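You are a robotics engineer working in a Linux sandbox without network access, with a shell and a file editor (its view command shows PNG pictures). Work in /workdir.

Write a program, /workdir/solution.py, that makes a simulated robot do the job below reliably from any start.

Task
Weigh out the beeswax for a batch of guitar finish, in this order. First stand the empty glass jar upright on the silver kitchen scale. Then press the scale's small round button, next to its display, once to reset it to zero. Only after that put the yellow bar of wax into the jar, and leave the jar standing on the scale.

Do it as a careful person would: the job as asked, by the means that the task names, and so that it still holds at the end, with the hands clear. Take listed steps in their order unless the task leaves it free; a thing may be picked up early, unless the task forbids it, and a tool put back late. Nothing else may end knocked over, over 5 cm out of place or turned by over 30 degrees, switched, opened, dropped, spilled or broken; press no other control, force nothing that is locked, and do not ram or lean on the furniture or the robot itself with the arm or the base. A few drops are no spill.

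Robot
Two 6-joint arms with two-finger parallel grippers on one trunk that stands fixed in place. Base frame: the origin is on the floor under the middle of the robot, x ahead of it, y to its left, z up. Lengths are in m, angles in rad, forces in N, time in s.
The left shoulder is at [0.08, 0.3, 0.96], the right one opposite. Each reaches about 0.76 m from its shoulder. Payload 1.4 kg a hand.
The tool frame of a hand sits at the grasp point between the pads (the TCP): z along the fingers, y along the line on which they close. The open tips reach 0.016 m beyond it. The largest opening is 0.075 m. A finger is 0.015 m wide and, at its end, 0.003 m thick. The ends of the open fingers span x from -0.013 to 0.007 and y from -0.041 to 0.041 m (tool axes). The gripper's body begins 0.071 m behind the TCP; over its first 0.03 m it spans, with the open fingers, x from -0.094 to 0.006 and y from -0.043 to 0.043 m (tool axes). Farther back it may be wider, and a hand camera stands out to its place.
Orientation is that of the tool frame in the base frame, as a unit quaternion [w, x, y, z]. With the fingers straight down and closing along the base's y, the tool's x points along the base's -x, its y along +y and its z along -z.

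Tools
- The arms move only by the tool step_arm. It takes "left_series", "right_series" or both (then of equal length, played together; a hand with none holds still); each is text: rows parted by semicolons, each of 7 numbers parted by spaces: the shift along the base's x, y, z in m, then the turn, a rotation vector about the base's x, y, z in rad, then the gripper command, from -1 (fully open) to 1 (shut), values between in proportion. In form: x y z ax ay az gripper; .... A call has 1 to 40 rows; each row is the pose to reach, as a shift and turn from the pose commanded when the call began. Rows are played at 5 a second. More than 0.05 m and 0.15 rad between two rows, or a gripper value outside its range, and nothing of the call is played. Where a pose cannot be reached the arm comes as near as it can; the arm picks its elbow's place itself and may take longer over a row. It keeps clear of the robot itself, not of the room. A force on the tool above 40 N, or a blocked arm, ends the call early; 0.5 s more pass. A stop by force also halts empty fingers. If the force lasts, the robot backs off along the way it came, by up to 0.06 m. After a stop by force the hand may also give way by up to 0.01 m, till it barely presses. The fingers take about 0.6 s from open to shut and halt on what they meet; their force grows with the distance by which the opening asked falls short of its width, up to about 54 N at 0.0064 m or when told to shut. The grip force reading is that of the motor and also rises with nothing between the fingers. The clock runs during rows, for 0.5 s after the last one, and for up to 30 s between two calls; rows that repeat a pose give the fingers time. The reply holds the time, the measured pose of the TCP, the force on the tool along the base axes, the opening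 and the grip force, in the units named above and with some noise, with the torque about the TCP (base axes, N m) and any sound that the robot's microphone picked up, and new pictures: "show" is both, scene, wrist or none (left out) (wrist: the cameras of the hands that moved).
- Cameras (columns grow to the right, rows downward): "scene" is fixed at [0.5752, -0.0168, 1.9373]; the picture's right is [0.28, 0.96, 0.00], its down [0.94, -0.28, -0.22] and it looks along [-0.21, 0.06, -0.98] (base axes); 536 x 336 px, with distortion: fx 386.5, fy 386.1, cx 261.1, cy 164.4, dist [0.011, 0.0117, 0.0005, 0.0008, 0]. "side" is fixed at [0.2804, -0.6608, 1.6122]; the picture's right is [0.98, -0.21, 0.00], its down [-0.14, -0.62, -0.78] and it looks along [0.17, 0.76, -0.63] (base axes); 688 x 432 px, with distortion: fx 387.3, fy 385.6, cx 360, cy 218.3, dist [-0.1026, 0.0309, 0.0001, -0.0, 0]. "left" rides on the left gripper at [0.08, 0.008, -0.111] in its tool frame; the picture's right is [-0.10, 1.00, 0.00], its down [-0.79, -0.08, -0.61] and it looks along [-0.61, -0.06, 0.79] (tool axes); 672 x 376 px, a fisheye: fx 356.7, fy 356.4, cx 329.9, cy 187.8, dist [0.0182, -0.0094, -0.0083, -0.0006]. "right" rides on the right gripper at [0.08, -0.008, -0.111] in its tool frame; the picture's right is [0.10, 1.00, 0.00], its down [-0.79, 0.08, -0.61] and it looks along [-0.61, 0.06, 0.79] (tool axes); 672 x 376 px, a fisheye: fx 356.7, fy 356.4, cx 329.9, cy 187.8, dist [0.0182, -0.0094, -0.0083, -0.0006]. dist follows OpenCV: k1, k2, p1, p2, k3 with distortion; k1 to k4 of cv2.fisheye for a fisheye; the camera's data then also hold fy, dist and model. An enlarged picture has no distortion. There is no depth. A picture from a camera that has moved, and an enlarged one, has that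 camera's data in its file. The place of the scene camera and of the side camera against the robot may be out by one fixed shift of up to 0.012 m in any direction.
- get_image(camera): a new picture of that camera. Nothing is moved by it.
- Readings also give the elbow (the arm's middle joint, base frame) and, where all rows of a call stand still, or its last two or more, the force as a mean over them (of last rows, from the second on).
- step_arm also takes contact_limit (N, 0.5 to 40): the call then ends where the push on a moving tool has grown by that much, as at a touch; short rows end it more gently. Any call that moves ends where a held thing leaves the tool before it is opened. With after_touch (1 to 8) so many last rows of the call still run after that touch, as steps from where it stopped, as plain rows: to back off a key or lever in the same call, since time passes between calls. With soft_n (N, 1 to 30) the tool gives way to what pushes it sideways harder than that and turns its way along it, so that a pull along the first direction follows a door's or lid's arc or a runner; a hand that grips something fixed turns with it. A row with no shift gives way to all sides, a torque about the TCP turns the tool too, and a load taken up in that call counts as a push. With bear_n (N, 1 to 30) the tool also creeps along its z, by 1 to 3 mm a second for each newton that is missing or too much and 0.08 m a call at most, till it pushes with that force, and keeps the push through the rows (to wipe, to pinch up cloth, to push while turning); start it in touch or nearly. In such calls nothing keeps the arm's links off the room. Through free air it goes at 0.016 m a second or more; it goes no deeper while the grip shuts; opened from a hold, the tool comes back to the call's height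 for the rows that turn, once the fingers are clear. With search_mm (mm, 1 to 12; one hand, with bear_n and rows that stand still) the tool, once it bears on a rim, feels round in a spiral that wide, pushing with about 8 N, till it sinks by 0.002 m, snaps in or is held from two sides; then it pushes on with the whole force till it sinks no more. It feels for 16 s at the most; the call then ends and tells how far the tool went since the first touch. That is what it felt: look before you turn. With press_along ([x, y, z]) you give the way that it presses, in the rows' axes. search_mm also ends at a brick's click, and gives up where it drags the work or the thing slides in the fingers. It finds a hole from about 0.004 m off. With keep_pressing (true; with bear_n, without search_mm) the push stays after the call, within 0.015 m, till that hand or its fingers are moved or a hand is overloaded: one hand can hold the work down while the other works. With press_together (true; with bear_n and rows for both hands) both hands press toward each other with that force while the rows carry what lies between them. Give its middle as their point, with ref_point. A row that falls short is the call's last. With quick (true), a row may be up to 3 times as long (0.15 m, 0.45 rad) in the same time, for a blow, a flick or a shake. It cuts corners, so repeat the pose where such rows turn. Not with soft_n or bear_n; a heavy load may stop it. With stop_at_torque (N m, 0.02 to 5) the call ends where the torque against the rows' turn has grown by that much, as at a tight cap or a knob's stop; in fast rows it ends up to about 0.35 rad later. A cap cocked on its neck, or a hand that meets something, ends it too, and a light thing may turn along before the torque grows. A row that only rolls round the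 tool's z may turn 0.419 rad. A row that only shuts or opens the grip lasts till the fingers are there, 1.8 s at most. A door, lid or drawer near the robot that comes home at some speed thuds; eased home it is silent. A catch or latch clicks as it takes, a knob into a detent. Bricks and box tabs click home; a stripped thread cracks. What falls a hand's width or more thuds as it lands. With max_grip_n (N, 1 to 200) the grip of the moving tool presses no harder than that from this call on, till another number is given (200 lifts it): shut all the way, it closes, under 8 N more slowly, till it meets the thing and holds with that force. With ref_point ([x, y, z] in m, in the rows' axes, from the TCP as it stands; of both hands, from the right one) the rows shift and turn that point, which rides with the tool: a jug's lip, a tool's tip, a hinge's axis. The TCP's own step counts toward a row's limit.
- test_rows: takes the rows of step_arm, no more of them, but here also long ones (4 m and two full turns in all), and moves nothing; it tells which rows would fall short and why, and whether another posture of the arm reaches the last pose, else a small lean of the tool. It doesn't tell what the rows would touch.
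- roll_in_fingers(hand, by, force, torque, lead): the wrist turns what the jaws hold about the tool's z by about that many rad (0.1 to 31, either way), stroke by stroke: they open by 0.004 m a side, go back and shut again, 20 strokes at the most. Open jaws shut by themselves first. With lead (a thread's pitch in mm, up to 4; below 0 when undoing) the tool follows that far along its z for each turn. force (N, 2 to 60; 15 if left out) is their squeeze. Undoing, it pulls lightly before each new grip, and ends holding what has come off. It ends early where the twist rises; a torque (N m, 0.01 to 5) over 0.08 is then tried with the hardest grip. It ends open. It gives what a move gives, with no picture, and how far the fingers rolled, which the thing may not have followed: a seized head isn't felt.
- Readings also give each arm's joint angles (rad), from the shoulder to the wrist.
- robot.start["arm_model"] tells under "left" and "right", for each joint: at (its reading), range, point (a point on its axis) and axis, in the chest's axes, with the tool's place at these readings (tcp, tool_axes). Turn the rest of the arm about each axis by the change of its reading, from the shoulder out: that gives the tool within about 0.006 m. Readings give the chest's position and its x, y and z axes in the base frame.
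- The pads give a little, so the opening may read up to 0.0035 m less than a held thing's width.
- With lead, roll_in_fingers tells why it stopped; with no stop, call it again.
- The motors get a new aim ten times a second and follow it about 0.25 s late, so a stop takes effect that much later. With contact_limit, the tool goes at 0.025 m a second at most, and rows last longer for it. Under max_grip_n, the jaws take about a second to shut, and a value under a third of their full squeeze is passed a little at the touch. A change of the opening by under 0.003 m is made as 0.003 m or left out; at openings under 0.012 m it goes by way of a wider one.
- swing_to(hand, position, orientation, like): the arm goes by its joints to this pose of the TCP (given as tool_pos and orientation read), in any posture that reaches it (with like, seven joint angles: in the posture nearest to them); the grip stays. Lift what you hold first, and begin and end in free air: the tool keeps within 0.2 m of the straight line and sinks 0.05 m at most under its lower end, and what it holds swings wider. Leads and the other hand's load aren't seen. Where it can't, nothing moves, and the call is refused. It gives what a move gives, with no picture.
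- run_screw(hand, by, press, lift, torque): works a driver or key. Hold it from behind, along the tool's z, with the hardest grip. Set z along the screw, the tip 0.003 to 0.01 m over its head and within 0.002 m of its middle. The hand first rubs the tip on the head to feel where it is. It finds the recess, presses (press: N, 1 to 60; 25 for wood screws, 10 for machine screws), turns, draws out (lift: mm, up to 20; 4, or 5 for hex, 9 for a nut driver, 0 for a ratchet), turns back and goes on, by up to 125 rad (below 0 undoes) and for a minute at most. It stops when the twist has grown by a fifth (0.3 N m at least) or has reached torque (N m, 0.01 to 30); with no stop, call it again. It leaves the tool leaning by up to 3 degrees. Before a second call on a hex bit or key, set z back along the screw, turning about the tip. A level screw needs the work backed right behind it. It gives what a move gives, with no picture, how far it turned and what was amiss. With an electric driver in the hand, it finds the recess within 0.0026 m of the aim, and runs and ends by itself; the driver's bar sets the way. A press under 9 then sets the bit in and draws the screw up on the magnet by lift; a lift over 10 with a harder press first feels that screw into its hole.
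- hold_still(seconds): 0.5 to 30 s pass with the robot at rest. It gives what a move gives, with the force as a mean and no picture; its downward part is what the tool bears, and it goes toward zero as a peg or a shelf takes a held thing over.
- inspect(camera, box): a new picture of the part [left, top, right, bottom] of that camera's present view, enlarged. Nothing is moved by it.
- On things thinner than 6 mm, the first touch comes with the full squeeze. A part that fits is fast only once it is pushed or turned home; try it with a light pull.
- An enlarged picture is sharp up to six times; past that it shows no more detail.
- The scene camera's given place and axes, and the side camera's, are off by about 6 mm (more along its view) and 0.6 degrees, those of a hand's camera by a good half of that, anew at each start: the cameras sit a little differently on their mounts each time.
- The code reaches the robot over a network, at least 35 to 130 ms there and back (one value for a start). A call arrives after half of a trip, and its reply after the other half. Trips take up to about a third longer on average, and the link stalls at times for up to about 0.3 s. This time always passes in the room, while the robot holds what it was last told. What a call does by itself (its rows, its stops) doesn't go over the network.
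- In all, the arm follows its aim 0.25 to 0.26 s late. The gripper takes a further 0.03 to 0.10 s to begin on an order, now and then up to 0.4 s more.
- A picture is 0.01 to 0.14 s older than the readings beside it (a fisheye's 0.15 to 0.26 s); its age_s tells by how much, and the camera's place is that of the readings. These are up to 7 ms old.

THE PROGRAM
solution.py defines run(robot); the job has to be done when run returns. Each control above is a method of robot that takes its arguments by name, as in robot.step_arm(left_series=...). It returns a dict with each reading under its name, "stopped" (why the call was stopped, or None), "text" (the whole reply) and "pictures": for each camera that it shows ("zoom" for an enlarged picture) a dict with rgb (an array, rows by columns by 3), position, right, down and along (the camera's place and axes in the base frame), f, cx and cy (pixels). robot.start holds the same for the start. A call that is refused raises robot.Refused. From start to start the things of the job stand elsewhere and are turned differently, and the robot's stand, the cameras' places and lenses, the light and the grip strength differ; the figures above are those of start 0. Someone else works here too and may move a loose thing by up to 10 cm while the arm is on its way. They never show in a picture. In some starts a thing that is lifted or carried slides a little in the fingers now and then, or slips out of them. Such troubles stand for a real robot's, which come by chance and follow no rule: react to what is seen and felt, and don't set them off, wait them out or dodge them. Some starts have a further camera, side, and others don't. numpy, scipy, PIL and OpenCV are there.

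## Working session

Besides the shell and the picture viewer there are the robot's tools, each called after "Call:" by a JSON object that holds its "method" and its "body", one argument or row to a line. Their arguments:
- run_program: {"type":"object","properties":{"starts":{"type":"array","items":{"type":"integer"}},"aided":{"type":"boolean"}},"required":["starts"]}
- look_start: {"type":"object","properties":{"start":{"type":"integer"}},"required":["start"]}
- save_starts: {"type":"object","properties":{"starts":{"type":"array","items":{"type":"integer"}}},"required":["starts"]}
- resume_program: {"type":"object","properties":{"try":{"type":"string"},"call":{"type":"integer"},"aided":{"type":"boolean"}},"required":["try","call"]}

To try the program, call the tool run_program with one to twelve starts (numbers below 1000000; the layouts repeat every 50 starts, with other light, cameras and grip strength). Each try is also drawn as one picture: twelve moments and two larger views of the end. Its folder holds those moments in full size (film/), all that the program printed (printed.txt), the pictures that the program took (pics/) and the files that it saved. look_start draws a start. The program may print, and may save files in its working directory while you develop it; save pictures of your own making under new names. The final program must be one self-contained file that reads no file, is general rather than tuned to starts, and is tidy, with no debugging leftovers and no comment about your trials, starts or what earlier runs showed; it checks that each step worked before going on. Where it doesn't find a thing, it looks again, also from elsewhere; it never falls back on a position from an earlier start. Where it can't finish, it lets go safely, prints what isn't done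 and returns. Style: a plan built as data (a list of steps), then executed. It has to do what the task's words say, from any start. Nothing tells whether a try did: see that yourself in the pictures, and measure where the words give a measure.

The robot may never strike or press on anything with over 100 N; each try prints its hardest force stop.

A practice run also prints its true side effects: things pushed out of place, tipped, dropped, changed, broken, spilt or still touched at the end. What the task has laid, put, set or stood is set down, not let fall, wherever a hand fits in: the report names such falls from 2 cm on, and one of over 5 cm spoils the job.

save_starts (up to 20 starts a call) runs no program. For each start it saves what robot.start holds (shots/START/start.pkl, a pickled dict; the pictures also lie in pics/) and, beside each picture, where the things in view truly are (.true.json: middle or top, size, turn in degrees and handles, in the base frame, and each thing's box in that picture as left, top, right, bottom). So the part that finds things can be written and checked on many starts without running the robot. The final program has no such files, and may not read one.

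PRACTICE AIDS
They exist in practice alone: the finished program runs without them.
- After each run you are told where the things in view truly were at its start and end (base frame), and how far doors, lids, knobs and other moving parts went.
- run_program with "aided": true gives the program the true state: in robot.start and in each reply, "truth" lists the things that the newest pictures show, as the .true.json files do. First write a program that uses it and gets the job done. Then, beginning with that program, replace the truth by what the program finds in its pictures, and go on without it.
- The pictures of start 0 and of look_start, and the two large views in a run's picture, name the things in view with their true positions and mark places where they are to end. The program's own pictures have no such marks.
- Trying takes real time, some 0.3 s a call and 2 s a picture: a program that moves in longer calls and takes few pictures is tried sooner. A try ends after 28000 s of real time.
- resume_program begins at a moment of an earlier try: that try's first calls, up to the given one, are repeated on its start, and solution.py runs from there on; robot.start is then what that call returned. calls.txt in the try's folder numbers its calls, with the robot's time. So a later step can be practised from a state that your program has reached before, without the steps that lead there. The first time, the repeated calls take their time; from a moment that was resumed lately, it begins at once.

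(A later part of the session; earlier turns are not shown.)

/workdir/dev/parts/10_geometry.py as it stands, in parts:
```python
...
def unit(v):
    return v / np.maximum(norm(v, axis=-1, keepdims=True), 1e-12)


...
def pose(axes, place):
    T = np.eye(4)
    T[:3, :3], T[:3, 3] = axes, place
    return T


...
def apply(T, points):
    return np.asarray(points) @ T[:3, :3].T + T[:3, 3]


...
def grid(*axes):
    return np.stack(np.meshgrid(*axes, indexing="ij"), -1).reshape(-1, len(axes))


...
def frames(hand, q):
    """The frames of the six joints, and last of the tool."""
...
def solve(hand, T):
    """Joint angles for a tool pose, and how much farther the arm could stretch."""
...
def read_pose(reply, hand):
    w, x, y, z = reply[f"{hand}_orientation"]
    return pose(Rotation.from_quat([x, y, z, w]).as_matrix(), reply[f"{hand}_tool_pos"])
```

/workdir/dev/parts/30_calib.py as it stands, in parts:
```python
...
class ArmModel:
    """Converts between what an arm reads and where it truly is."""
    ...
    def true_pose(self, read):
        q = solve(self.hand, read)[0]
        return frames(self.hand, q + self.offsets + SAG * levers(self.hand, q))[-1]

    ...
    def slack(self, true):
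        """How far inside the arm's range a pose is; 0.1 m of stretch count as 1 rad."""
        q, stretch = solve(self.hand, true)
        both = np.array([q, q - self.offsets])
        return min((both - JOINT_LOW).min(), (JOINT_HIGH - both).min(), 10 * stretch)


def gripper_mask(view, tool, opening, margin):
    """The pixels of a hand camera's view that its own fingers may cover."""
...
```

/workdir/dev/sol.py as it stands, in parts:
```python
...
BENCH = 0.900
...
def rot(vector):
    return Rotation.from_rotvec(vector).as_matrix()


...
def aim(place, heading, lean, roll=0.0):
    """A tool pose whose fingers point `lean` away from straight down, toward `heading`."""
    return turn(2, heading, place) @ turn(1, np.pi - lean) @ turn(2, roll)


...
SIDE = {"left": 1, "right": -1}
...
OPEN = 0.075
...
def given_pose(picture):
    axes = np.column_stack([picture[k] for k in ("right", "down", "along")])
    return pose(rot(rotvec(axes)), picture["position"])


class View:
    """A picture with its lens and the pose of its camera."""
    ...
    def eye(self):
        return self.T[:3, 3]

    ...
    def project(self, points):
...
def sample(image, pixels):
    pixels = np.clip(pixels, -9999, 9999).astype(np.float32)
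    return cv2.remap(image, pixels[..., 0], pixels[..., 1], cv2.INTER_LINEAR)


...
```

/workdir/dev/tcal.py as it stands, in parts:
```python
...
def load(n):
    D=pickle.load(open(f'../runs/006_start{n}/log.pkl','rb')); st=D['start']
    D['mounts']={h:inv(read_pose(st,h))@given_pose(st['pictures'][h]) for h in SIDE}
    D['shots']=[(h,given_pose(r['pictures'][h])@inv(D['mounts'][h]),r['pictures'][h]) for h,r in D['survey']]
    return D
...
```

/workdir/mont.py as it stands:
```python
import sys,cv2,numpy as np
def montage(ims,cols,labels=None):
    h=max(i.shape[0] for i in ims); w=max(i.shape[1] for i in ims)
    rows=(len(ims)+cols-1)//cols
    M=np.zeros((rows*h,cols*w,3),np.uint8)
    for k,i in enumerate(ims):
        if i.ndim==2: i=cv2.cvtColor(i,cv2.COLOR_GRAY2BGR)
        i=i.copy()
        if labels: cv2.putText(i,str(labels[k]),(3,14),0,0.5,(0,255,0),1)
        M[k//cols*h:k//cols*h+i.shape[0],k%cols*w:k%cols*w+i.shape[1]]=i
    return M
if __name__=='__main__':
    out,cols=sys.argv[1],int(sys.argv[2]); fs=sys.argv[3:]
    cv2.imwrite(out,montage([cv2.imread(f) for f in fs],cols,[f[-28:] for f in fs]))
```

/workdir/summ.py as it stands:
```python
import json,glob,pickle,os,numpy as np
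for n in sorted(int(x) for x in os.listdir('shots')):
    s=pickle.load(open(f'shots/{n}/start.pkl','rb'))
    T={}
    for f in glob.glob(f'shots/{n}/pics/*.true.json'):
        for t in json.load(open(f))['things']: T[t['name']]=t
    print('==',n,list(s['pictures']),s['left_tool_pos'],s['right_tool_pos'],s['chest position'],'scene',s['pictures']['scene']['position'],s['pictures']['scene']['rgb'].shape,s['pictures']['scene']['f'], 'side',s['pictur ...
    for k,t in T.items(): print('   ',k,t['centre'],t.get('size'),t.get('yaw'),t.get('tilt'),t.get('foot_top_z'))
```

View /workdir/start0/pics/000_side.png

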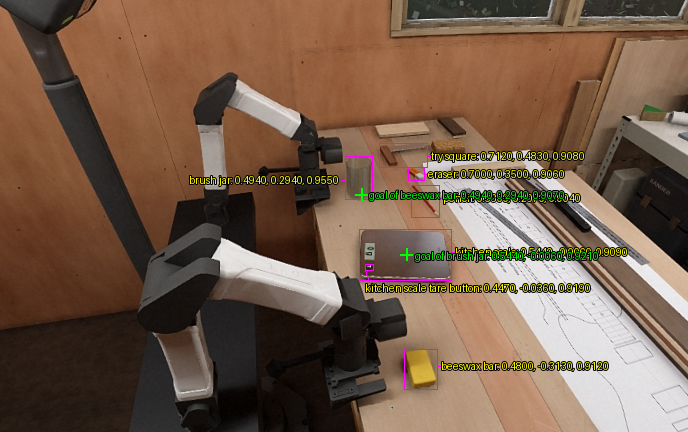

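```bash
cd /workdir/dev && cat v3.py v4.py && python summ.py 2>/dev/null | head -5; cd /workdir && python summ.py | head -40; cat shots/0/pics/*scene*.true.json | head -c 3000
```

```text
from tcal import *
sys.path.insert(0,'..')
from mont import montage
ims=[]
for n in N:
    D=load(n)
    for h in SIDE:
        m=gripper_mask([View(p,np.eye(4)) for hh,_,p in D['shots'] if hh==h]); ims.append(cv2.resize(m.astype(np.uint8)*255,None,fx=.4,fy=.4))
D=load(2)
ims+=[cv2.resize(p['rgb'][...,::-1],None,fx=.4,fy=.4,interpolation=cv2.INTER_AREA) for _,_,p in D['shots']]
cv2.imwrite('../view/a.png',montage(ims,4))
from tcal import *
sys.path.insert(0,'..')
from mont import montage
ims=[]
for n in (8,):
    D=load(n); A=pickle.load(open(f'cal{n}.pkl','rb')); S=true_scale(D['start'])
    for cam,k,r,p in D['views']:
        if k=='scale':
            v=View(p,A[cam].true_pose(given_pose(p)@inv(D['mounts'][cam]))@A[cam].mount if cam in SIDE else given_pose(p))
            T,q=fit_scale(v,S,.03,True); im=cv2.resize(v.rgb[...,::-1],None,fx=1.5,fy=1.5,interpolation=cv2.INTER_CUBIC)
            for P in (rectangle(SCALE_HALF,.02,12)[0],rectangle(SCALE_HALF,.02,12)[0]-.005*UP,rectangle(DISPLAY_HALF,0,3)[0]+DISPLAY_AT,ring(.009,8)[0]+BUTTON_AT):
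                for u,w in (v.project(apply(T,P))+.5)*1.5-.5: cv2.circle(im,(int(u*16),int(w*16)),12,(255,0,0),-1,cv2.LINE_AA,4)
            ims.append(im[:650])
cv2.imwrite('../view/a.png',montage(ims[2:],2))
== 0 ['scene', 'right', 'left', 'side'] [0.3059, 0.2998, 0.8852] [0.3059, -0.2981, 0.8842] [0.0002, -0.0, 0.96] scene [ 0.5752 -0.0168  1.9373] (336, 536, 3) 386.5 side [ 0.2804 -0.6608  1.6122]
    brush jar [0.494, 0.294, 0.955] [0.076, 0.076, 0.11] 92.0 0 [0.9, 1.01]
    kitchen scale [0.544, -0.006, 0.909] [0.17, 0.22, 0.018] -105.0 0 [0.9, 0.918]
    kitchen scale tare button [0.447, -0.036, 0.919] None None None None
    beeswax bar [0.48, -0.313, 0.912] [0.07, 0.045, 0.025] -92.0 0 [0.9, 0.925]
    pencil [0.68, 0.207, 0.904] [0.166, 0.008, 0.007] -82.0 0 [0.9, 0.907]
    try square [0.712, 0.483, 0.908] [0.12, 0.17, 0.016] -88.0 0 [0.9, 0.916]
    eraser [0.7, 0.35, 0.906] [0.062, 0.022, 0.012] -70.0 0 [0.9, 0.912]
== 1 ['scene', 'right', 'left', 'side'] [0.3082, 0.3026, 1.0327] [0.2365, -0.4632, 1.0346] [0.0, 0.0, 0.9601] scene [ 0.1926 -0.1367  1.965 ] (336, 536, 3) 301.9 side [ 0.5504 -0.6886  1.7353]
    brush jar [0.53, 0.27, 0.955] [0.076, 0.076, 0.11] 108.0 0 [0.9, 1.01]
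    kitchen scale [0.543, -0.14, 0.909] [0.17, 0.22, 0.018] -113.0 0 [0.9, 0.918]
    kitchen scale tare button [0.442, -0.157, 0.919] None None None None
    beeswax bar [0.487, -0.304, 0.912] [0.07, 0.045, 0.025] 176.0 0 [0.9, 0.925]
    try square [0.662, 0.433, 0.908] [0.12, 0.17, 0.016] -88.0 0 [0.9, 0.916]
    eraser [0.65, 0.3, 0.906] [0.062, 0.022, 0.012] -70.0 0 [0.9, 0.912]
    pencil [0.63, 0.157, 0.904] [0.166, 0.008, 0.007] -82.0 0 [0.9, 0.907]
== 2 ['scene', 'right', 'left', 'side'] [0.3059, 0.3022, 1.0329] [0.238, -0.4612, 1.0339] [-0.0, 0.0001, 0.96] scene [ 0.0477 -0.1826  1.8999] (336, 536, 3) 371.7 side [ 1.0346 -0.3477  1.5429]
    brush jar [0.379, 0.192, 0.955] [0.076, 0.076, 0.11] 19.0 0 [0.9, 1.01]
    kitchen scale [0.475, -0.049, 0.909] [0.17, 0.22, 0.018] -95.0 0 [0.9, 0.918]
    kitchen scale tare button [0.384, -0.096, 0.919] None None None None
    beeswax bar [0.37, -0.27, 0.912] [0.07, 0.045, 0.025] 177.0 0 [0.9, 0.925]
    pencil [0.63, 0.207, 0.904] [0.166, 0.008, 0.007] -82.0 0 [0.9, 0.907]
    eraser [0.65, 0.35, 0.906] [0.062, 0.022, 0.012] -70.0 0 [0.9, 0.912]
    try square [0.662, 0.483, 0.908] [0.12, 0.17, 0.016] -88.0 0 [0.9, 0.916]
== 3 ['scene', 'right', 'left', 'side'] [0.3054, 0.3002, 0.8852] [0.3075, -0.3008, 0.8848] [-0.0002, -0.0001, 0.9599] scene [0.5028 0.2079 1.9473] (336, 536, 3) 456.8 side [ 0.3253 -0.6607  1.6338]
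    brush jar [0.573, 0.175, 0.955] [0.076, 0.076, 0.11] 106.0 0 [0.9, 1.01]
    kitchen scale [0.62, -0.05, 0.909] [0.17, 0.22, 0.018] -90.0 0 [0.9, 0.918]
    kitchen scale tare button [0.534, -0.105, 0.919] None None None None
    beeswax bar [0.634, -0.214, 0.912] [0.07, 0.045, 0.025] 66.0 0 [0.9, 0.925]
    try square [0.762, 0.433, 0.908] [0.12, 0.17, 0.016] -88.0 0 [0.9, 0.916]
    eraser [0.75, 0.3, 0.906] [0.062, 0.022, 0.012] -70.0 0 [0.9, 0.912]
    pencil [0.73, 0.157, 0.904] [0.166, 0.008, 0.007] -82.0 0 [0.9, 0.907]
== 4 ['scene', 'right', 'left', 'side'] [0.3063, 0.3003, 0.8844] [0.3082, -0.3026, 0.8845] [0.0, -0.0, 0.9601] scene [ 6.0800e-01 -5.0000e-04  1.9508e+00] (336, 536, 3) 436.7 side [0.1573 0.3774 1.8049]
    brush jar [0.532, 0.189, 0.955] [0.076, 0.076, 0.11] -167.0 0 [0.9, 1.01]
    kitchen scale [0.596, -0.085, 0.909] [0.17, 0.22, 0.018] -79.0 0 [0.9, 0.918]
    kitchen scale tare button [0.522, -0.155, 0.919] None None None None
    beeswax bar [0.444, -0.294, 0.912] [0.07, 0.045, 0.025] -59.0 0 [0.9, 0.925]
    try square [0.712, 0.433, 0.908] [0.12, 0.17, 0.016] -88.0 0 [0.9, 0.916]
    eraser [0.7, 0.3, 0.906] [0.062, 0.022, 0.012] -70.0 0 [0.9, 0.912]
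    pencil [0.68, 0.157, 0.904] [0.166, 0.008, 0.007] -82.0 0 [0.9, 0.907]
{"time_s": 0.0, "things": [{"name": "brush jar", "centre": [0.494, 0.294, 0.955], "size": [0.076, 0.076, 0.11], "yaw": 92.0, "tilt": 0, "foot_top_z": [0.9, 1.01], "box": [345, 166, 385, 202]}, {"name": "kitchen scale", "centre": [0.544, -0.006, 0.909], "size": [0.17, 0.22, 0.018], "yaw": -105.0, "tilt": 0, "foot_top_z": [0.9, 0.918], "box": [226, 194, 292, 281]}, {"name": "kitchen scale tare button", "centre": [0.447, -0.036, 0.919], "handles": [[0.447, -0.036, 0.921]], "moves": "slides", "axis": [0.0, 0.0, -1.0], "now": -0.0, "shut_open": [0.0, 0.002], "box": [234, 201, 241, 208]}, {"name": "beeswax bar", "centre": [0.48, -0.313, 0.912], "size": [0.07, 0.045, 0.025], "yaw": -92.0, "tilt": 0, "foot_top_z": [0.9, 0.925], "box": [124, 235, 154, 258]}, {"name": "pencil", "centre": [0.68, 0.207, 0.904], "size": [0.166, 0.008, 0.007], "yaw": -82.0, "tilt": 0, "foot_top_z": [0.9, 0.907], "box": [323, 250, 380, 279]}, {"name": "try square", "centre": [0.712, 0.483, 0.908], "size": [0.12, 0.17, 0.016], "yaw": -88.0, "tilt": 0, "foot_top_z": [0.9, 0.916], "box": [420, 209, 490, 276]}, {"name": "eraser", "centre": [0.7, 0.35, 0.906], "size": [0.062, 0.022, 0.012], "yaw": -70.0, "tilt": 0, "foot_top_z": [0.9, 0.912], "box": [394, 246, 417, 267]}]}Traceback (most recent call last):
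  File "/workdir/summ.py", line 7, in <module>
    print('==',n,list(s['pictures']),s['left_tool_pos'],s['right_tool_pos'],s['chest position'],'scene',s['pictures']['scene']['position'],s['pictures']['scene']['rgb'].shape,s['pictures']['scene']['f'], 'side',s['pictures'].get('side',{}).get('position'))
    ~~~~~^^^^^^^^^^^^^^^^^^^^^^^^^^^^^^^^^^^^^^^^^^^^^^^^^^^^^^^^^^^^^^^^^^^^^^^^^^^^^^^^^^^^^^^^^^^^^^^^^^^^^^^^^^^^^^^^^^^^^^^^^^^^^^^^^^^^^^^^^^^^^^^^^^^^^^^^^^^^^^^^^^^^^^^^^^^^^^^^^^^^^^^^^^^^^^^^^^^^^^^^^^^^^^^^^^^^^^^^^^^^^^^^^^^^^^^^^^^^^^^^^^^^^^^
BrokenPipeError: [Errno 32] Broken pipe
```

```bash
cd /workdir/dev && cat > v5.py <<'E'
import sys; sys.path.insert(0,'..')
from tcal import *
from mont import montage
D=load(int(sys.argv[1]))
ims=[];lab=[]
for cam,k,r,p in D['views']:
    im=cv2.cvtColor(np.asarray(p['rgb']),cv2.COLOR_RGB2BGR); print(cam,k,im.shape,round(p['f']))
    ims.append(cv2.resize(im,(480,300),interpolation=cv2.INTER_AREA)); lab.append(cam+' '+k)
cv2.imwrite('../view/a.png',montage(ims,4,lab))
E
python v5.py 9
```

```text
scene all (336, 536, 3) 320
scene scale (332, 536, 3) 1108
scene jar (332, 536, 3) 1926
scene wax (332, 536, 3) 2317
side all (432, 688, 3) 549
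side scale (433, 688, 3) 1920
side jar (433, 688, 3) 3419
side wax (433, 688, 3) 3800
left scale_all (376, 672, 3) 357
left scale (672, 672, 3) 837
left jar_all (376, 672, 3) 357
left jar (672, 672, 3) 947
left full (672, 672, 3) 202
right scale_all (376, 672, 3) 357
right scale (672, 672, 3) 700
right wax_all (376, 672, 3) 357
right wax (672, 672, 3) 1138
right full (672, 672, 3) 202
```

View /workdir/view/a.png

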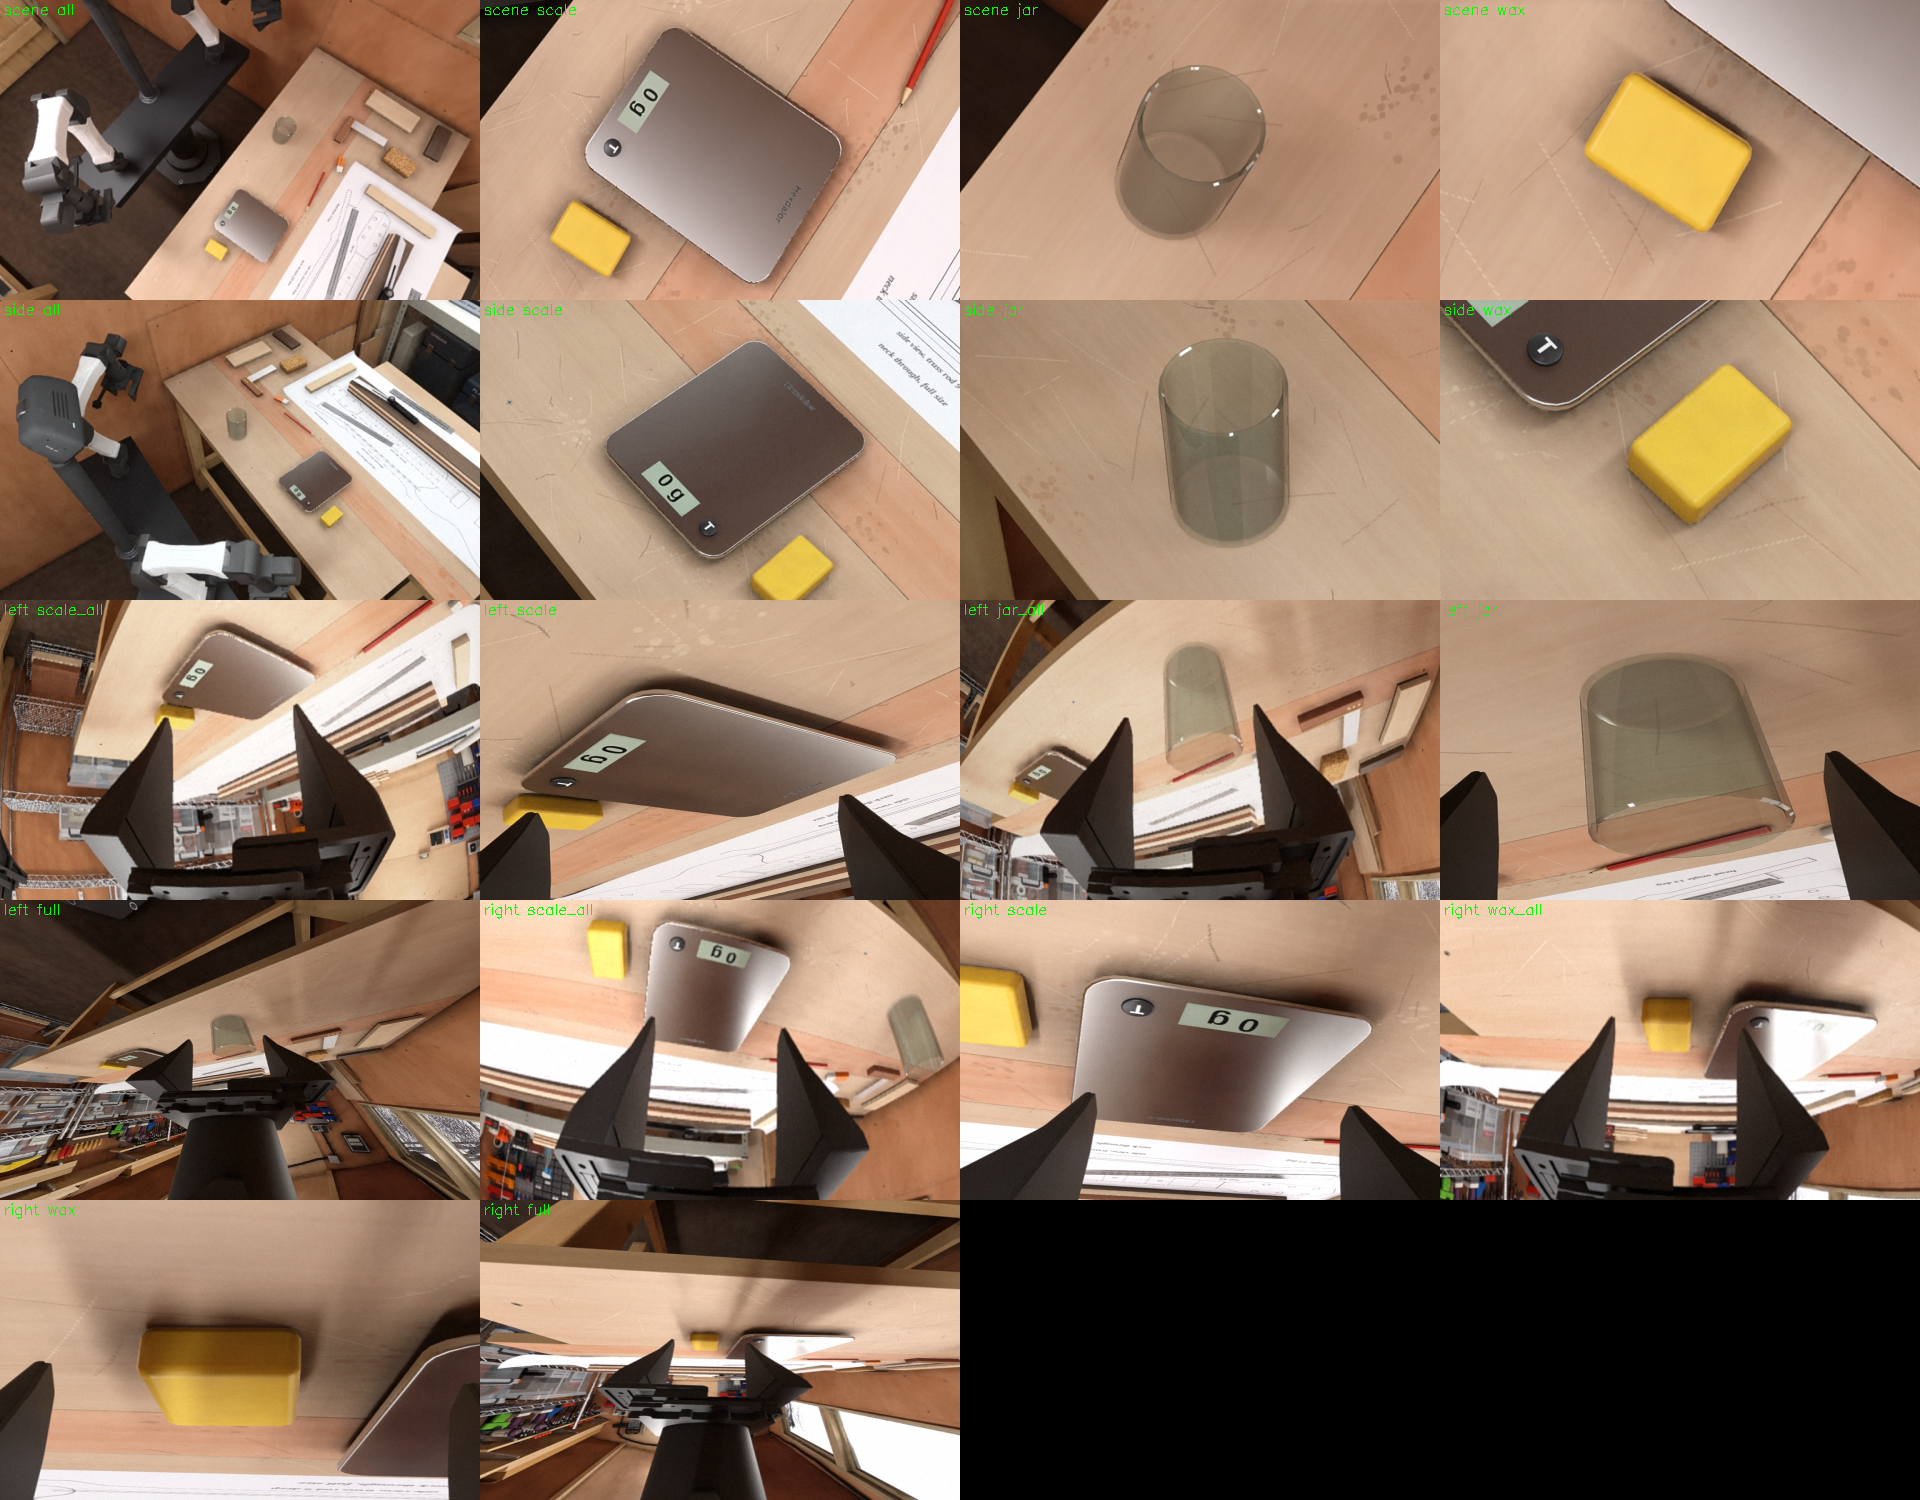

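```bash
cd /workdir/dev && cat > ov.py <<'E'
import sys; sys.path.insert(0,'..')
from tcal import *
from mont import montage
STEP=.00125
xs=np.arange(.28,1.12,STEP); ys=np.arange(-.55,.65,STEP)
G=grid(xs,ys,[BENCH]).reshape(len(xs),len(ys),3)
def overhead(view,mask):
    at=view.project(G)
    g=cv2.cvtColor(view.rgb,cv2.COLOR_RGB2GRAY).astype(np.float32)
    ok=(sample((~mask).astype(np.float32),at)>.99)&(unit(view.eye-G)[...,2]>.25)
    im=np.log(sample(g,at)+30); w=ok.astype(np.float32)
    hp=(im-cv2.GaussianBlur(im*w,(0,0),10)/(cv2.GaussianBlur(w,(0,0),10)+1e-6))*w
    hp=hp/np.sqrt(cv2.GaussianBlur(hp*hp,(0,0),12)+.01**2)
    return np.clip(128+40*hp,0,255).astype(np.uint8),cv2.erode(ok.astype(np.uint8),np.ones((9,9)))
if __name__=='__main__':
    n=int(sys.argv[1]); D=load(n); A=pickle.load(open(f'cal{n}.pkl','rb')); ims=[]
    for h,read,p in D['shots'][:8]+D['shots'][8:10]:
        v=View(p,A[h].true_pose(read)@A[h].mount); m=gripper_mask(v,A[h].true_pose(read),OPEN,.005); ims.append(overhead(v,m)[0])
    for cam,k,r,p in D['views']:
        if cam in('scene','side') and k in('all','scale'):
            v=View(p,given_pose(p)); ims.append(overhead(v,np.zeros(v.rgb.shape[:2],bool))[0])
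        if cam in SIDE and k=='scale':
            T=A[cam].true_pose(given_pose(p)@inv(D['mounts'][cam])); v=View(p,T@A[cam].mount); ims.append(overhead(v,gripper_mask(v,T,OPEN,.005))[0])
    cv2.imwrite('../view/a.png',montage([cv2.resize(i,None,fx=.5,fy=.5,interpolation=cv2.INTER_AREA) for i in ims],4))
E
time python ov.py 9
```

```text
real	0m3.262s
user	0m3.210s
sys	0m0.322s
```

View /workdir/view/a.png

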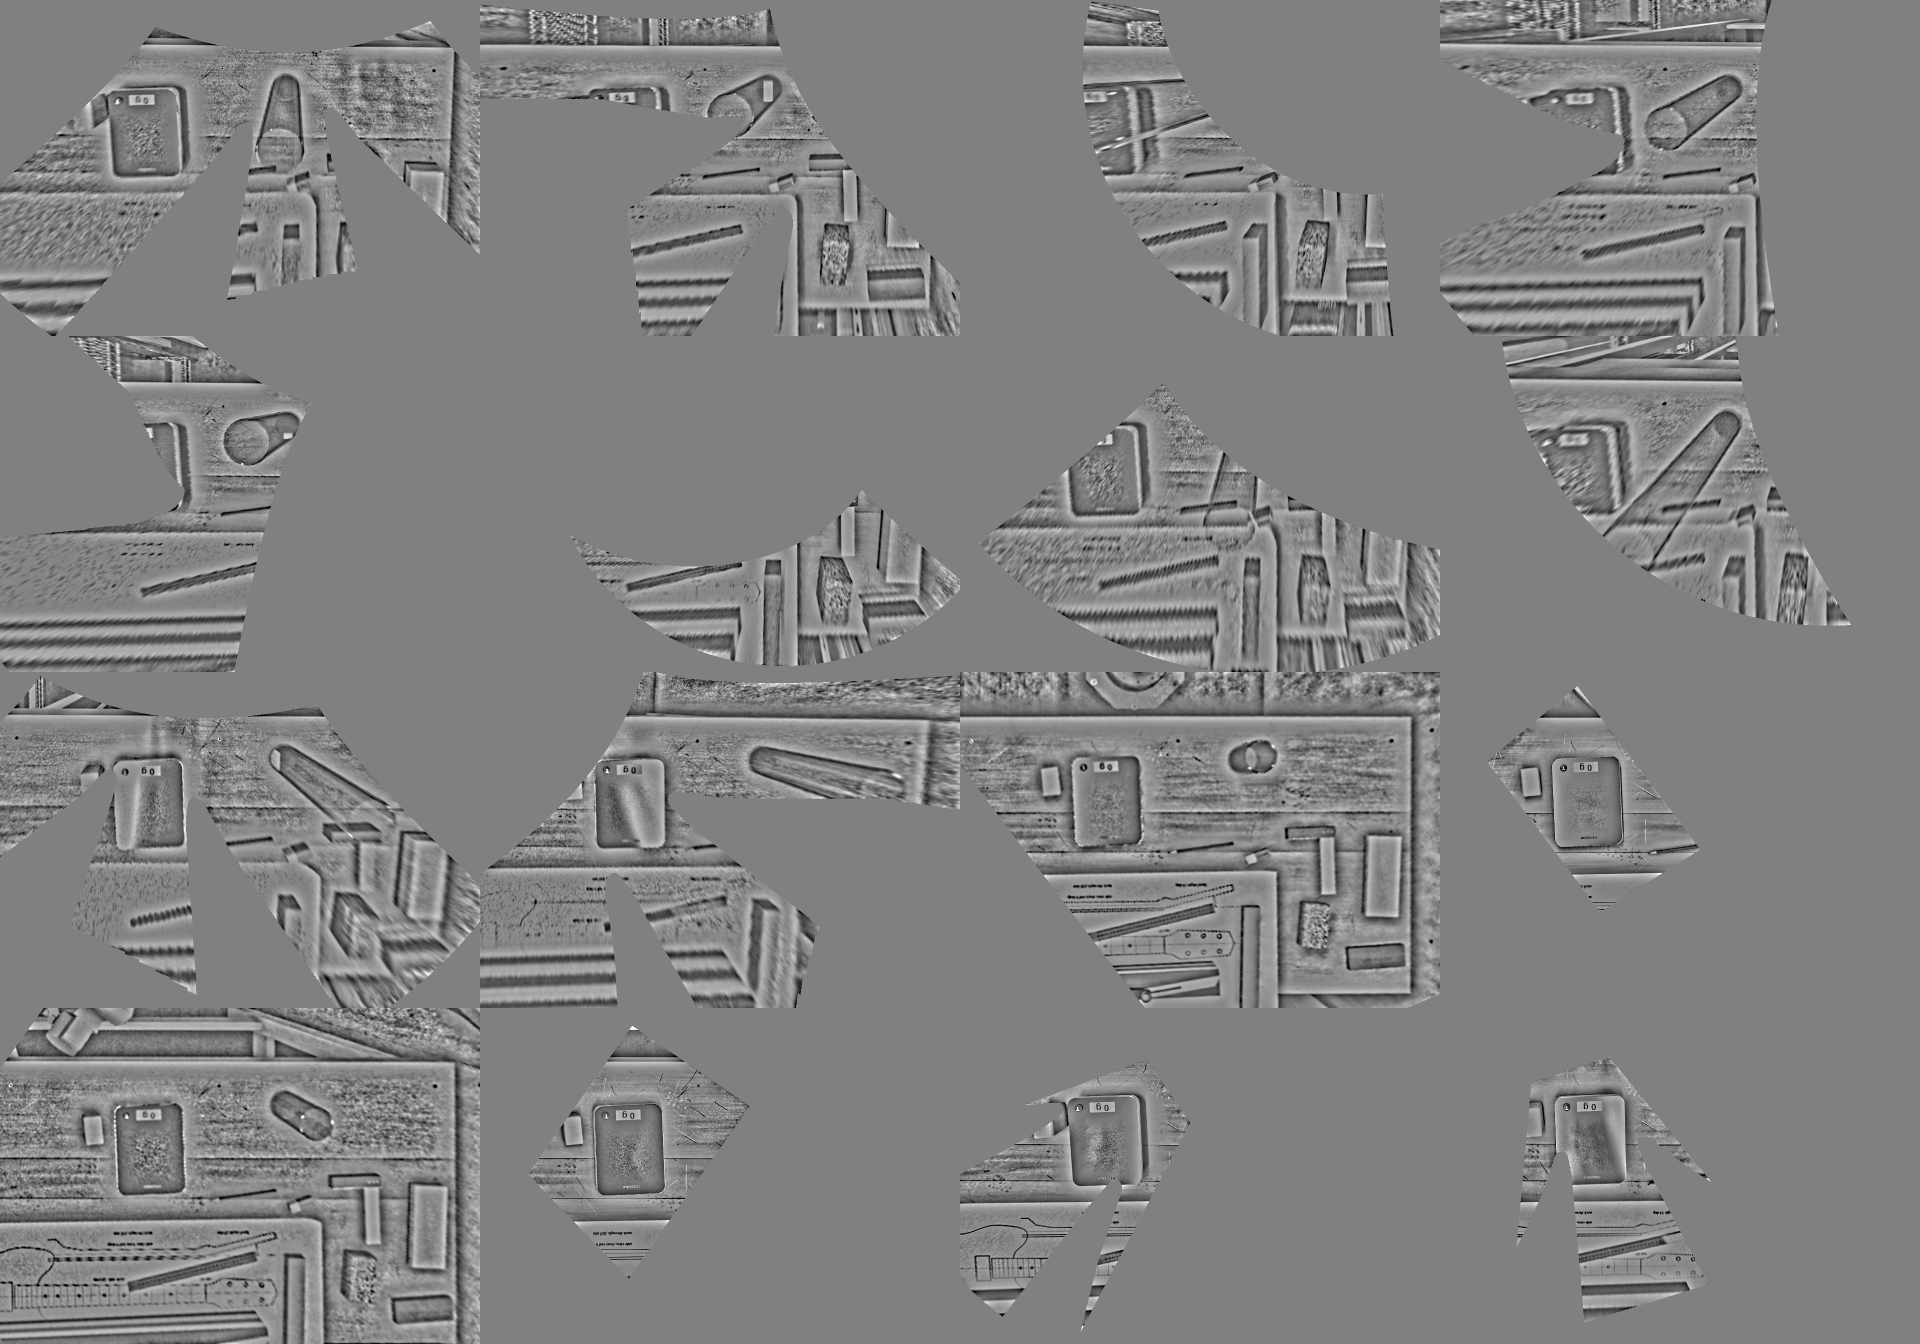

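```bash
cd /workdir/dev && cat > lay.py <<'E'
import json,glob,pickle,numpy as np
def layout(n):
    t={}
    for f in glob.glob(f'/workdir/shots/{n}/pics/*.true.json'):
        for x in json.load(open(f))['things']: t[x['name']]=x
    return t
if __name__=='__main__':
  for n in range(30):
    t=layout(n); s=np.array(t['kitchen scale']['centre'][:2]); j=np.array(t['brush jar']['centre'][:2]); w=np.array(t['beeswax bar']['centre'][:2])
    L=np.array([.06,.3]);R=np.array([.06,-.3]); N=np.linalg.norm
    rel=(t['beeswax bar']['yaw']-np.degrees(np.arctan2(*(w-R)[::-1]))+90)%180-90
    print(n,'jar L %.2f R %.2f | scale'%(N(j-L),N(j-R)),s,'%4.0f L %.2f R %.2f | wax'%(t['kitchen scale']['yaw']+90,N(s-L),N(s-R)),w,'R %.2f rel %4.0f'%(N(w-R),rel),'| pencil',t['pencil']['centre'][:2] if 'pencil' in t else None)
E
python lay.py; cat design.py | head -50
```

```text
0 jar L 0.43 R 0.74 | scale [ 0.544 -0.006]  -15 L 0.57 R 0.57 | wax [ 0.48  -0.313] R 0.42 rel   90 | pencil [0.68, 0.207]
1 jar L 0.47 R 0.74 | scale [ 0.543 -0.14 ]  -23 L 0.65 R 0.51 | wax [ 0.487 -0.304] R 0.43 rel   -3 | pencil [0.63, 0.157]
2 jar L 0.34 R 0.59 | scale [ 0.475 -0.049]   -5 L 0.54 R 0.49 | wax [ 0.37 -0.27] R 0.31 rel   -9 | pencil [0.63, 0.207]
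3 jar L 0.53 R 0.70 | scale [ 0.62 -0.05]    0 L 0.66 R 0.61 | wax [ 0.634 -0.214] R 0.58 rel   57 | pencil [0.73, 0.157]
4 jar L 0.48 R 0.68 | scale [ 0.596 -0.085]   11 L 0.66 R 0.58 | wax [ 0.444 -0.294] R 0.38 rel  -60 | pencil [0.68, 0.157]
5 jar L 0.32 R 0.62 | scale [ 0.441 -0.061]   33 L 0.52 R 0.45 | wax [ 0.497 -0.352] R 0.44 rel   52 | pencil [0.63, 0.157]
6 jar L 0.59 R 0.79 | scale [ 0.6   -0.067]  -13 L 0.65 R 0.59 | wax [ 0.539 -0.307] R 0.48 rel   50 | pencil [0.73, 0.157]
7 jar L 0.50 R 0.82 | scale [0.458 0.047]   41 L 0.47 R 0.53 | wax [ 0.641 -0.147] R 0.60 rel  -31 | pencil [0.68, 0.257]
8 jar L 0.38 R 0.61 | scale [ 0.609 -0.08 ]   -6 L 0.67 R 0.59 | wax [ 0.559 -0.372] R 0.50 rel  -31 | pencil [0.68, 0.157]
9 jar L 0.47 R 0.64 | scale [ 0.611 -0.179]    2 L 0.73 R 0.56 | wax [ 0.562 -0.319] R 0.50 rel    8 | pencil None
10 jar L 0.43 R 0.66 | scale [ 0.57 -0.1 ]    0 L 0.65 R 0.55 | wax [ 0.525 -0.248] R 0.47 rel   64 | pencil [0.68, 0.107]
11 jar L 0.48 R 0.62 | scale [ 0.53  -0.141]  -20 L 0.64 R 0.50 | wax [ 0.544 -0.37 ] R 0.49 rel    8 | pencil [0.73, 0.157]
12 jar L 0.33 R 0.59 | scale [0.498 0.004]   -5 L 0.53 R 0.53 | wax [ 0.386 -0.196] R 0.34 rel  -56 | pencil [0.63, 0.207]
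13 jar L 0.58 R 0.82 | scale [0.568 0.017]   -4 L 0.58 R 0.60 | wax [ 0.624 -0.345] R 0.57 rel   47 | pencil [0.73, 0.157]
14 jar L 0.51 R 0.68 | scale [ 0.668 -0.021]    2 L 0.69 R 0.67 | wax [ 0.445 -0.208] R 0.40 rel   12 | pencil [0.73, 0.257]
15 jar L 0.58 R 0.80 | scale [0.575 0.028]  -23 L 0.58 R 0.61 | wax [ 0.713 -0.2  ] R 0.66 rel   46 | pencil [0.78, 0.207]
16 jar L 0.50 R 0.70 | scale [ 0.497 -0.006]   18 L 0.53 R 0.53 | wax [ 0.534 -0.256] R 0.48 rel   45 | pencil [0.73, 0.207]
17 jar L 0.53 R 0.73 | scale [ 0.515 -0.007]   12 L 0.55 R 0.54 | wax [ 0.451 -0.187] R 0.41 rel  -40 | pencil [0.68, 0.207]
18 jar L 0.43 R 0.71 | scale [0.545 0.01 ]    2 L 0.57 R 0.58 | wax [ 0.475 -0.199] R 0.43 rel    9 | pencil [0.73, 0.257]
19 jar L 0.51 R 0.66 | scale [ 0.504 -0.059]   15 L 0.57 R 0.51 | wax [ 0.532 -0.331] R 0.47 rel  -88 | pencil [0.68, 0.207]
20 jar L 0.57 R 0.74 | scale [ 0.602 -0.02 ]   18 L 0.63 R 0.61 | wax [ 0.456 -0.274] R 0.40 rel  -79 | pencil [0.73, 0.207]
21 jar L 0.48 R 0.77 | scale [ 0.636 -0.038]    8 L 0.67 R 0.63 | wax [ 0.567 -0.206] R 0.52 rel   15 | pencil [0.73, 0.207]
22 jar L 0.52 R 0.83 | scale [0.552 0.073]   -2 L 0.54 R 0.62 | wax [ 0.481 -0.196] R 0.43 rel  -69 | pencil [0.73, 0.257]
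23 jar L 0.53 R 0.63 | scale [ 0.62 -0.05]    0 L 0.66 R 0.61 | wax [ 0.633 -0.234] R 0.58 rel   38 | pencil [0.73, 0.157]
24 jar L 0.53 R 0.74 | scale [ 0.515 -0.018]   21 L 0.56 R 0.54 | wax [ 0.565 -0.201] R 0.51 rel   71 | pencil [0.68, 0.207]
25 jar L 0.62 R 0.81 | scale [ 0.593 -0.047]    2 L 0.64 R 0.59 | wax [ 0.5   -0.231] R 0.45 rel  -48 | pencil [0.78, 0.107]
26 jar L 0.54 R 0.77 | scale [ 0.562 -0.008]   -7 L 0.59 R 0.58 | wax [ 0.401 -0.207] R 0.35 rel    6 | pencil [0.68, 0.207]
27 jar L 0.44 R 0.69 | scale [0.577 0.04 ]    7 L 0.58 R 0.62 | wax [ 0.47  -0.172] R 0.43 rel   72 | pencil [0.68, 0.257]
28 jar L 0.44 R 0.72 | scale [ 0.608 -0.044]    7 L 0.65 R 0.60 | wax [ 0.648 -0.286] R 0.59 rel   90 | pencil [0.73, 0.207]
29 jar L 0.54 R 0.86 | scale [0.515 0.05 ]   17 L 0.52 R 0.57 | wax [ 0.625 -0.263] R 0.57 rel  -46 | pencil [0.73, 0.257]
# choose survey postures that best predict the fingertip position in working postures
from base import *
rng=np.random.default_rng(0)
X=pickle.load(open('ba21.pkl','rb')); X=X[2][X[4]>=5]; X=X[rng.permutation(len(X))[:250]]
st=pickle.load(open('../shots/0/start.pkl','rb')); cam={h:Cam(st['pictures'][h]) for h in SIDE}; M={h:inv(read(st,h))@cam[h].T for h in SIDE}
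pts=np.array([[0,.04,.016],[0,-.04,.016],[.105,0,-.12],[.09,0,-.1],[-.09,.06,-.05],[-.09,-.06,-.05],[0,.06,-.05],[0,-.06,-.05],[-.11,0,-.14]])
def mk(h,c): s=SIDE[h]; return pose(aim(s*c[3],c[4],s*c[5]),[c[0],s*c[1],c[2]])
C=[]
while len(C)<350:
    c=np.round([rng.uniform(.28,.66),rng.uniform(.17,.4),rng.uniform(1.07,1.22),0,0,0],2); c[3:]=np.round([rng.uniform(-1.1,.6),rng.uniform(.1,1.1),rng.uniform(-1,1)],1)
    T=mk('left',c); P=apply(T,pts)
    if ik('left',T)[1]>.06 and P[:,2].min()>1.055 and P[:,1].min()>.09 and P[:,1].max()<.5: C.append(c)
def camT(h,q,x): return fk(h,q+x[:6])@pose(rot(x[6:9]),x[9:12])@M[h]
def info(c):
    U=np.zeros((24,24)); W=np.zeros((len(X),24,3)); V=np.zeros((len(X),3,3))
    for k,h in enumerate(SIDE):
        q=ik(h,mk(h,c))[0]; T=camT(h,q,np.zeros(12)); uv=cam[h].project(X,T)
        vis=(uv[:,0]>10)&(uv[:,0]<660)&(uv[:,1]>10)&(uv[:,1]<366)&~((uv[:,1]>170)&(abs(uv[:,0]-335)>85)&(abs(uv[:,0]-335)<200))&~((uv[:,1]>290)&(abs(uv[:,0]-335)<240))
        J=np.zeros((len(X),2,24)); J[...,12*k:12*k+12]=np.stack([(cam[h].project(X,camT(h,q,e*1e-5))-uv)/1e-5 for e in np.eye(12)],-1)
        JX=np.stack([(cam[h].project(X+e*1e-5,T)-uv)/1e-5 for e in np.eye(3)],-1); J[~vis]=0; JX[~vis]=0
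        U+=np.einsum('nai,naj->ij',J,J); W+=np.einsum('nai,naj->nij',J,JX); V+=np.einsum('nai,naj->nij',JX,JX)
    return U,W,V
I=[info(c) for c in C]
prior=np.diag(np.tile(1/np.array([.01,.01,.01,.05,.03,.05,.006,.006,.006,.0006,.0006,.0006])**2,2))
G=[]
for k,h in enumerate(SIDE):
    for c in ([.6,0,1.0,-.5,.9,0],[.5,.25,.92,0,.6,0],[.45,.25,.95,1.2,.7,0],[.48,.08,.93,-.5,.5,0]):
        q=ik(h,mk(h,c))[0]; J=np.zeros((3,24)); J[:,12*k:12*k+6]=np.stack([(fk(h,q+e*1e-5)-fk(h,q))[:3,3]/1e-5 for e in np.eye(6)],-1); G.append(J)
G=np.vstack(G)
def cost(S):
    U,W,V=[sum(I[i][k] for i in S) for k in range(3)]
    H=U-np.einsum('nij,nkj->ik',W@inv(V+np.eye(3)*1e-2),W)+prior
    return np.sqrt(np.trace(G@inv(H)@G.T)/8)*1000
S=list(range(10)); print(cost(S))
for rep in range(2):
    for k in range(10):
        S[k]=min([i for i in range(len(C)) if i==S[k] or i not in S],key=lambda i:cost(S[:k]+[i]+S[k+1:]))
    print(cost(S))
q=ik('left',mk('left',[.3,.3,1.15,0,.7,0]))[0]
while S:
    i=min(S,key=lambda i:abs(ik('left',mk('left',C[i]))[0]-q).sum()); S.remove(i); q=ik('left',mk('left',C[i]))[0]; print(tuple(float(v) for v in C[i]),q.round(2))
```

```bash
cd /workdir/dev && cat > design2.py <<'E'
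from tcal import *
rng=np.random.default_rng(1)
st=pickle.load(open('../shots/0/start.pkl','rb')); h='left'; M=inv(read_pose(st,h))@given_pose(st['pictures'][h]); pic=st['pictures'][h]
pts=np.array([[0,.04,.016],[0,-.04,.016],[.105,0,-.12],[.09,0,-.1],[-.09,.06,-.05],[-.09,-.06,-.05],[0,.06,-.05],[0,-.06,-.05],[-.11,0,-.14]])
mk=lambda c:aim(c[:3],*c[3:])
X=grid(np.arange(.44,.9,.04),np.arange(-.33,.36,.04),[BENCH])
mask=gripper_mask(View(pic,M),np.eye(4),OPEN,.005)
def camT(q,x): return frames(h,q+x[:6])[-1]@pose(rot(x[6:9]),x[9:12])@M
def info(c):
    q=solve(h,mk(c))[0]; v=View(pic,camT(q,np.zeros(12))); uv=v.project(X); u=np.clip(uv.astype(int),0,[671,375])
    vis=(abs(uv[:,0]-335)<220)&(uv[:,1]>0)&(uv[:,1]<300)&~mask[u[:,1],u[:,0]]&(unit(v.eye-X)[:,2]>.35)
    J=np.stack([(View(pic,camT(q,e*1e-5)).project(X)-uv)/1e-5 for e in np.eye(12)],-1)[vis].reshape(-1,12)
    if vis.sum()<45: return None
    # floor: model error per view
    K=np.stack([(View(pic,pose(rot(e[:3]*1e-5)@v.T[:3,:3],v.eye+e[3:]*1e-5)).project(X)-uv)/1e-5 for e in np.eye(6)],-1)[vis].reshape(-1,6)*([.002]*3+[.0005]*3)
    return J.T@np.linalg.solve(np.eye(len(J))+K@K.T,J)
C=[];I=[]
while len(C)<500:
    c=np.round([rng.uniform(.28,.62),rng.uniform(.16,.4),rng.uniform(1.07,1.18),0,0,0],2); c[3:]=np.round([rng.uniform(-1.8,.9),rng.uniform(.1,1.0),rng.uniform(-1.5,1.5)],1)
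    T=mk(c); P=apply(T,pts)
    if ArmModel(h,M).slack(T)>.08 and P[:,2].min()>1.055 and P[:,1].min()>.09 and P[:,1].max()<.5:
        i=info(c)
        if i is not None: C.append(c); I.append(i)
prior=np.diag(1/np.array([.01,.01,.01,.05,.03,.05,.006,.006,.006,.002,.001,.002])**2)
G=[]
for c in ([.6,0,1.0,-.5,.9,0],[.5,.25,.92,0,.6,0],[.45,.25,.95,1.2,.7,0],[.45,.25,.95,-1.2,.7,0],[.48,.08,.93,-.5,.5,0],[.45,.3,.95,1.4,.7,3.14]):
    q=solve(h,mk(np.array(c)))[0]; J=np.zeros((3,12)); J[:,:6]=np.stack([(frames(h,q+e*1e-5)[-1]-frames(h,q)[-1])[:3,3]/1e-5 for e in np.eye(6)],-1); G.append(J)
G=np.vstack(G)
cost=lambda S:np.sqrt(np.trace(G@inv(sum(I[i] for i in S)+prior)@G.T)/6)*1000
n=8;S=list(range(n)); print(cost(S))
for rep in range(3):
    for k in range(n): S[k]=min([i for i in range(len(C)) if i==S[k] or i not in S],key=lambda i:cost(S[:k]+[i]+S[k+1:]))
    print(cost(S))
q=solve(h,mk(np.array([.2,.42,1.08,.7,.35,0])))[0]
np.set_printoptions(precision=2)
while S:
    i=min(S,key=lambda i:abs(solve(h,mk(C[i]))[0]-q).sum()); S.remove(i); q=solve(h,mk(C[i]))[0]; print(tuple(float(v) for v in C[i]),q.round(2))
E
python design2.py; python - <<'E'
import pickle
D=pickle.load(open('/workdir/runs/006_start9/log.pkl','rb'))
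r=D['survey'][0][1]; print({k:v for k,v in r.items() if k not in('pictures','truth')})
print({k:v for k,v in D['views'][9][3].items() if k!='rgb'})
print({k:v for k,v in D['start']['pictures']['left'].items() if k!='rgb'})
print([k for k in D['start']])
E
```

```text
1.2833239921458401
0.6763932447566147
0.6758288846339855
0.6758288846339855
(0.36, 0.21, 1.11, -1.2, 0.8, -1.5) [-0.12  0.08  1.42  1.39  0.8   0.29]
(0.49, 0.32, 1.1, -0.8, 1.0, -1.4) [-0.38  0.35  1.25  1.01  0.68  0.48]
(0.52, 0.23, 1.1, -0.5, 0.9, -1.4) [-0.08  0.19  1.46  0.68  1.13  1.02]
(0.4, 0.2, 1.09, 0.8, 0.9, 0.6) [0.6  0.26 1.23 1.44 2.45 0.7 ]
(0.5, 0.2, 1.09, 0.6, 0.9, 0.7) [0.47 0.45 1.02 1.13 2.33 0.15]
(0.33, 0.26, 1.13, 0.2, 0.8, 1.5) [ 0.58 -0.38  1.77  1.12  2.1  -0.9 ]
(0.52, 0.34, 1.11, -0.5, 0.7, 1.4) [-0.14  0.21  1.26  1.08  1.17 -1.92]
(0.5, 0.31, 1.13, -0.7, 0.9, 1.2) [-0.17  0.08  1.41  0.97  0.93 -1.84]
{'stopped': None, 'text': "clock: 12.2\nleft_tool_pos: [0.3752, 0.1806, 1.0994]\nleft_orientation: [0.188, -0.098, 0.976, -0.043]\nleft_wrist_force: [-2.5, 1.3, -2.3]\nleft_mean force: [-2.44, 1.83, -2.25]\nleft_ft_torque: [-0.04, 0.04, 0.0]\nleft_grip_width: 0.0751\nleft_finger_force: 0.0\nleft_joint angles: [0.337, 0.15, 0.0, 1.18, 1.433, 1.651, 0.522]\nleft_elbow: [0.1159, 0.28, 1.2209]\nright_tool_pos: [0.2017, -0.4209, 1.0853]\nright_orientation: [0.173, 0.335, 0.924, -0.064]\nright_wrist_force: [2.3, 0.1, 1.3]\nright_mean force: [2.21, 0.06, 2.24]\nright_ft_torque: [-0.1, 0.0, -0.01]\nright_grip_width: 0.0751\nright_finger_force: 0.0\nright_joint angles: [-0.703, -0.393, 0.0, 1.702, 1.461, 1.571, -0.009]\nright_elbow: [-0.0021, -0.248, 1.2039]\nleft joints allow a turn about the tool's z of: [2.618, -1.571]\nchest position: [0.0001, 0.0, 0.96]\nchest axes: [[1.0, 0.0, 0.0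], [0.0, 1.0, 0.0], [0.0, 0.0, 1.0]]", 'clock': 12.2, 'left_tool_pos': [0.3752, 0.1806, 1.0994], 'left_orientation': [0.188, -0.098, 0.976, -0.043], 'left_wrist_force': [-2.5, 1.3, -2.3], 'left_mean force': [-2.44, 1.83, -2.25], 'left_ft_torque': [-0.04, 0.04, 0.0], 'left_grip_width': 0.0751, 'left_finger_force': 0.0, 'left_joint angles': [0.337, 0.15, 0.0, 1.18, 1.433, 1.651, 0.522], 'left_elbow': [0.1159, 0.28, 1.2209], 'right_tool_pos': [0.2017, -0.4209, 1.0853], 'right_orientation': [0.173, 0.335, 0.924, -0.064], 'right_wrist_force': [2.3, 0.1, 1.3], 'right_mean force': [2.21, 0.06, 2.24], 'right_ft_torque': [-0.1, 0.0, -0.01], 'right_grip_width': 0.0751, 'right_finger_force': 0.0, 'right_joint angles': [-0.703, -0.393, 0.0, 1.702, 1.461, 1.571, -0.009], 'right_elbow': [-0.0021, -0.248, 1.2039], "left joints allow a turn about the tool's z of": [2.618, -1.571], 'chest position': [0.0001, 0.0, 0.96], 'chest axes': [[1.0, 0.0, 0.0], [0.0, 1.0, 0.0], [0.0, 0.0, 1.0]]}
{'position': array([0.3394, 0.071 , 1.1283]), 'right': array([0.7237, 0.6876, 0.0592]), 'down': array([ 0.1609, -0.2516,  0.9543]), 'along': array([ 0.671 , -0.6812, -0.2927]), 'f': 837.0, 'cx': 307.6, 'cy': 573.7, 'age_s': 0.223}
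{'position': array([0.2248, 0.308 , 0.9975]), 'right': array([0.1066, 0.9942, 0.0122]), 'down': array([ 0.7846, -0.0917,  0.6132]), 'along': array([ 0.6107, -0.0557, -0.7899]), 'f': 356.7, 'cx': 329.9, 'cy': 187.8, 'fy': 356.4, 'dist': array([ 0.0182, -0.0094, -0.0083, -0.0006]), 'model': 'fisheye', 'age_s': 0.231}
['stopped', 'text', 'clock', 'left_tool_pos', 'left_orientation', 'left_wrist_force', 'left_ft_torque', 'left_grip_width', 'left_finger_force', 'left_joint angles', 'left_elbow', 'right_tool_pos', 'right_orientation', 'right_wrist_force', 'right_ft_torque', 'right_grip_width', 'right_finger_force', 'right_joint angles', 'right_elbow', 'chest position', 'chest axes', 'truth', 'pictures', 'arm_model']
```

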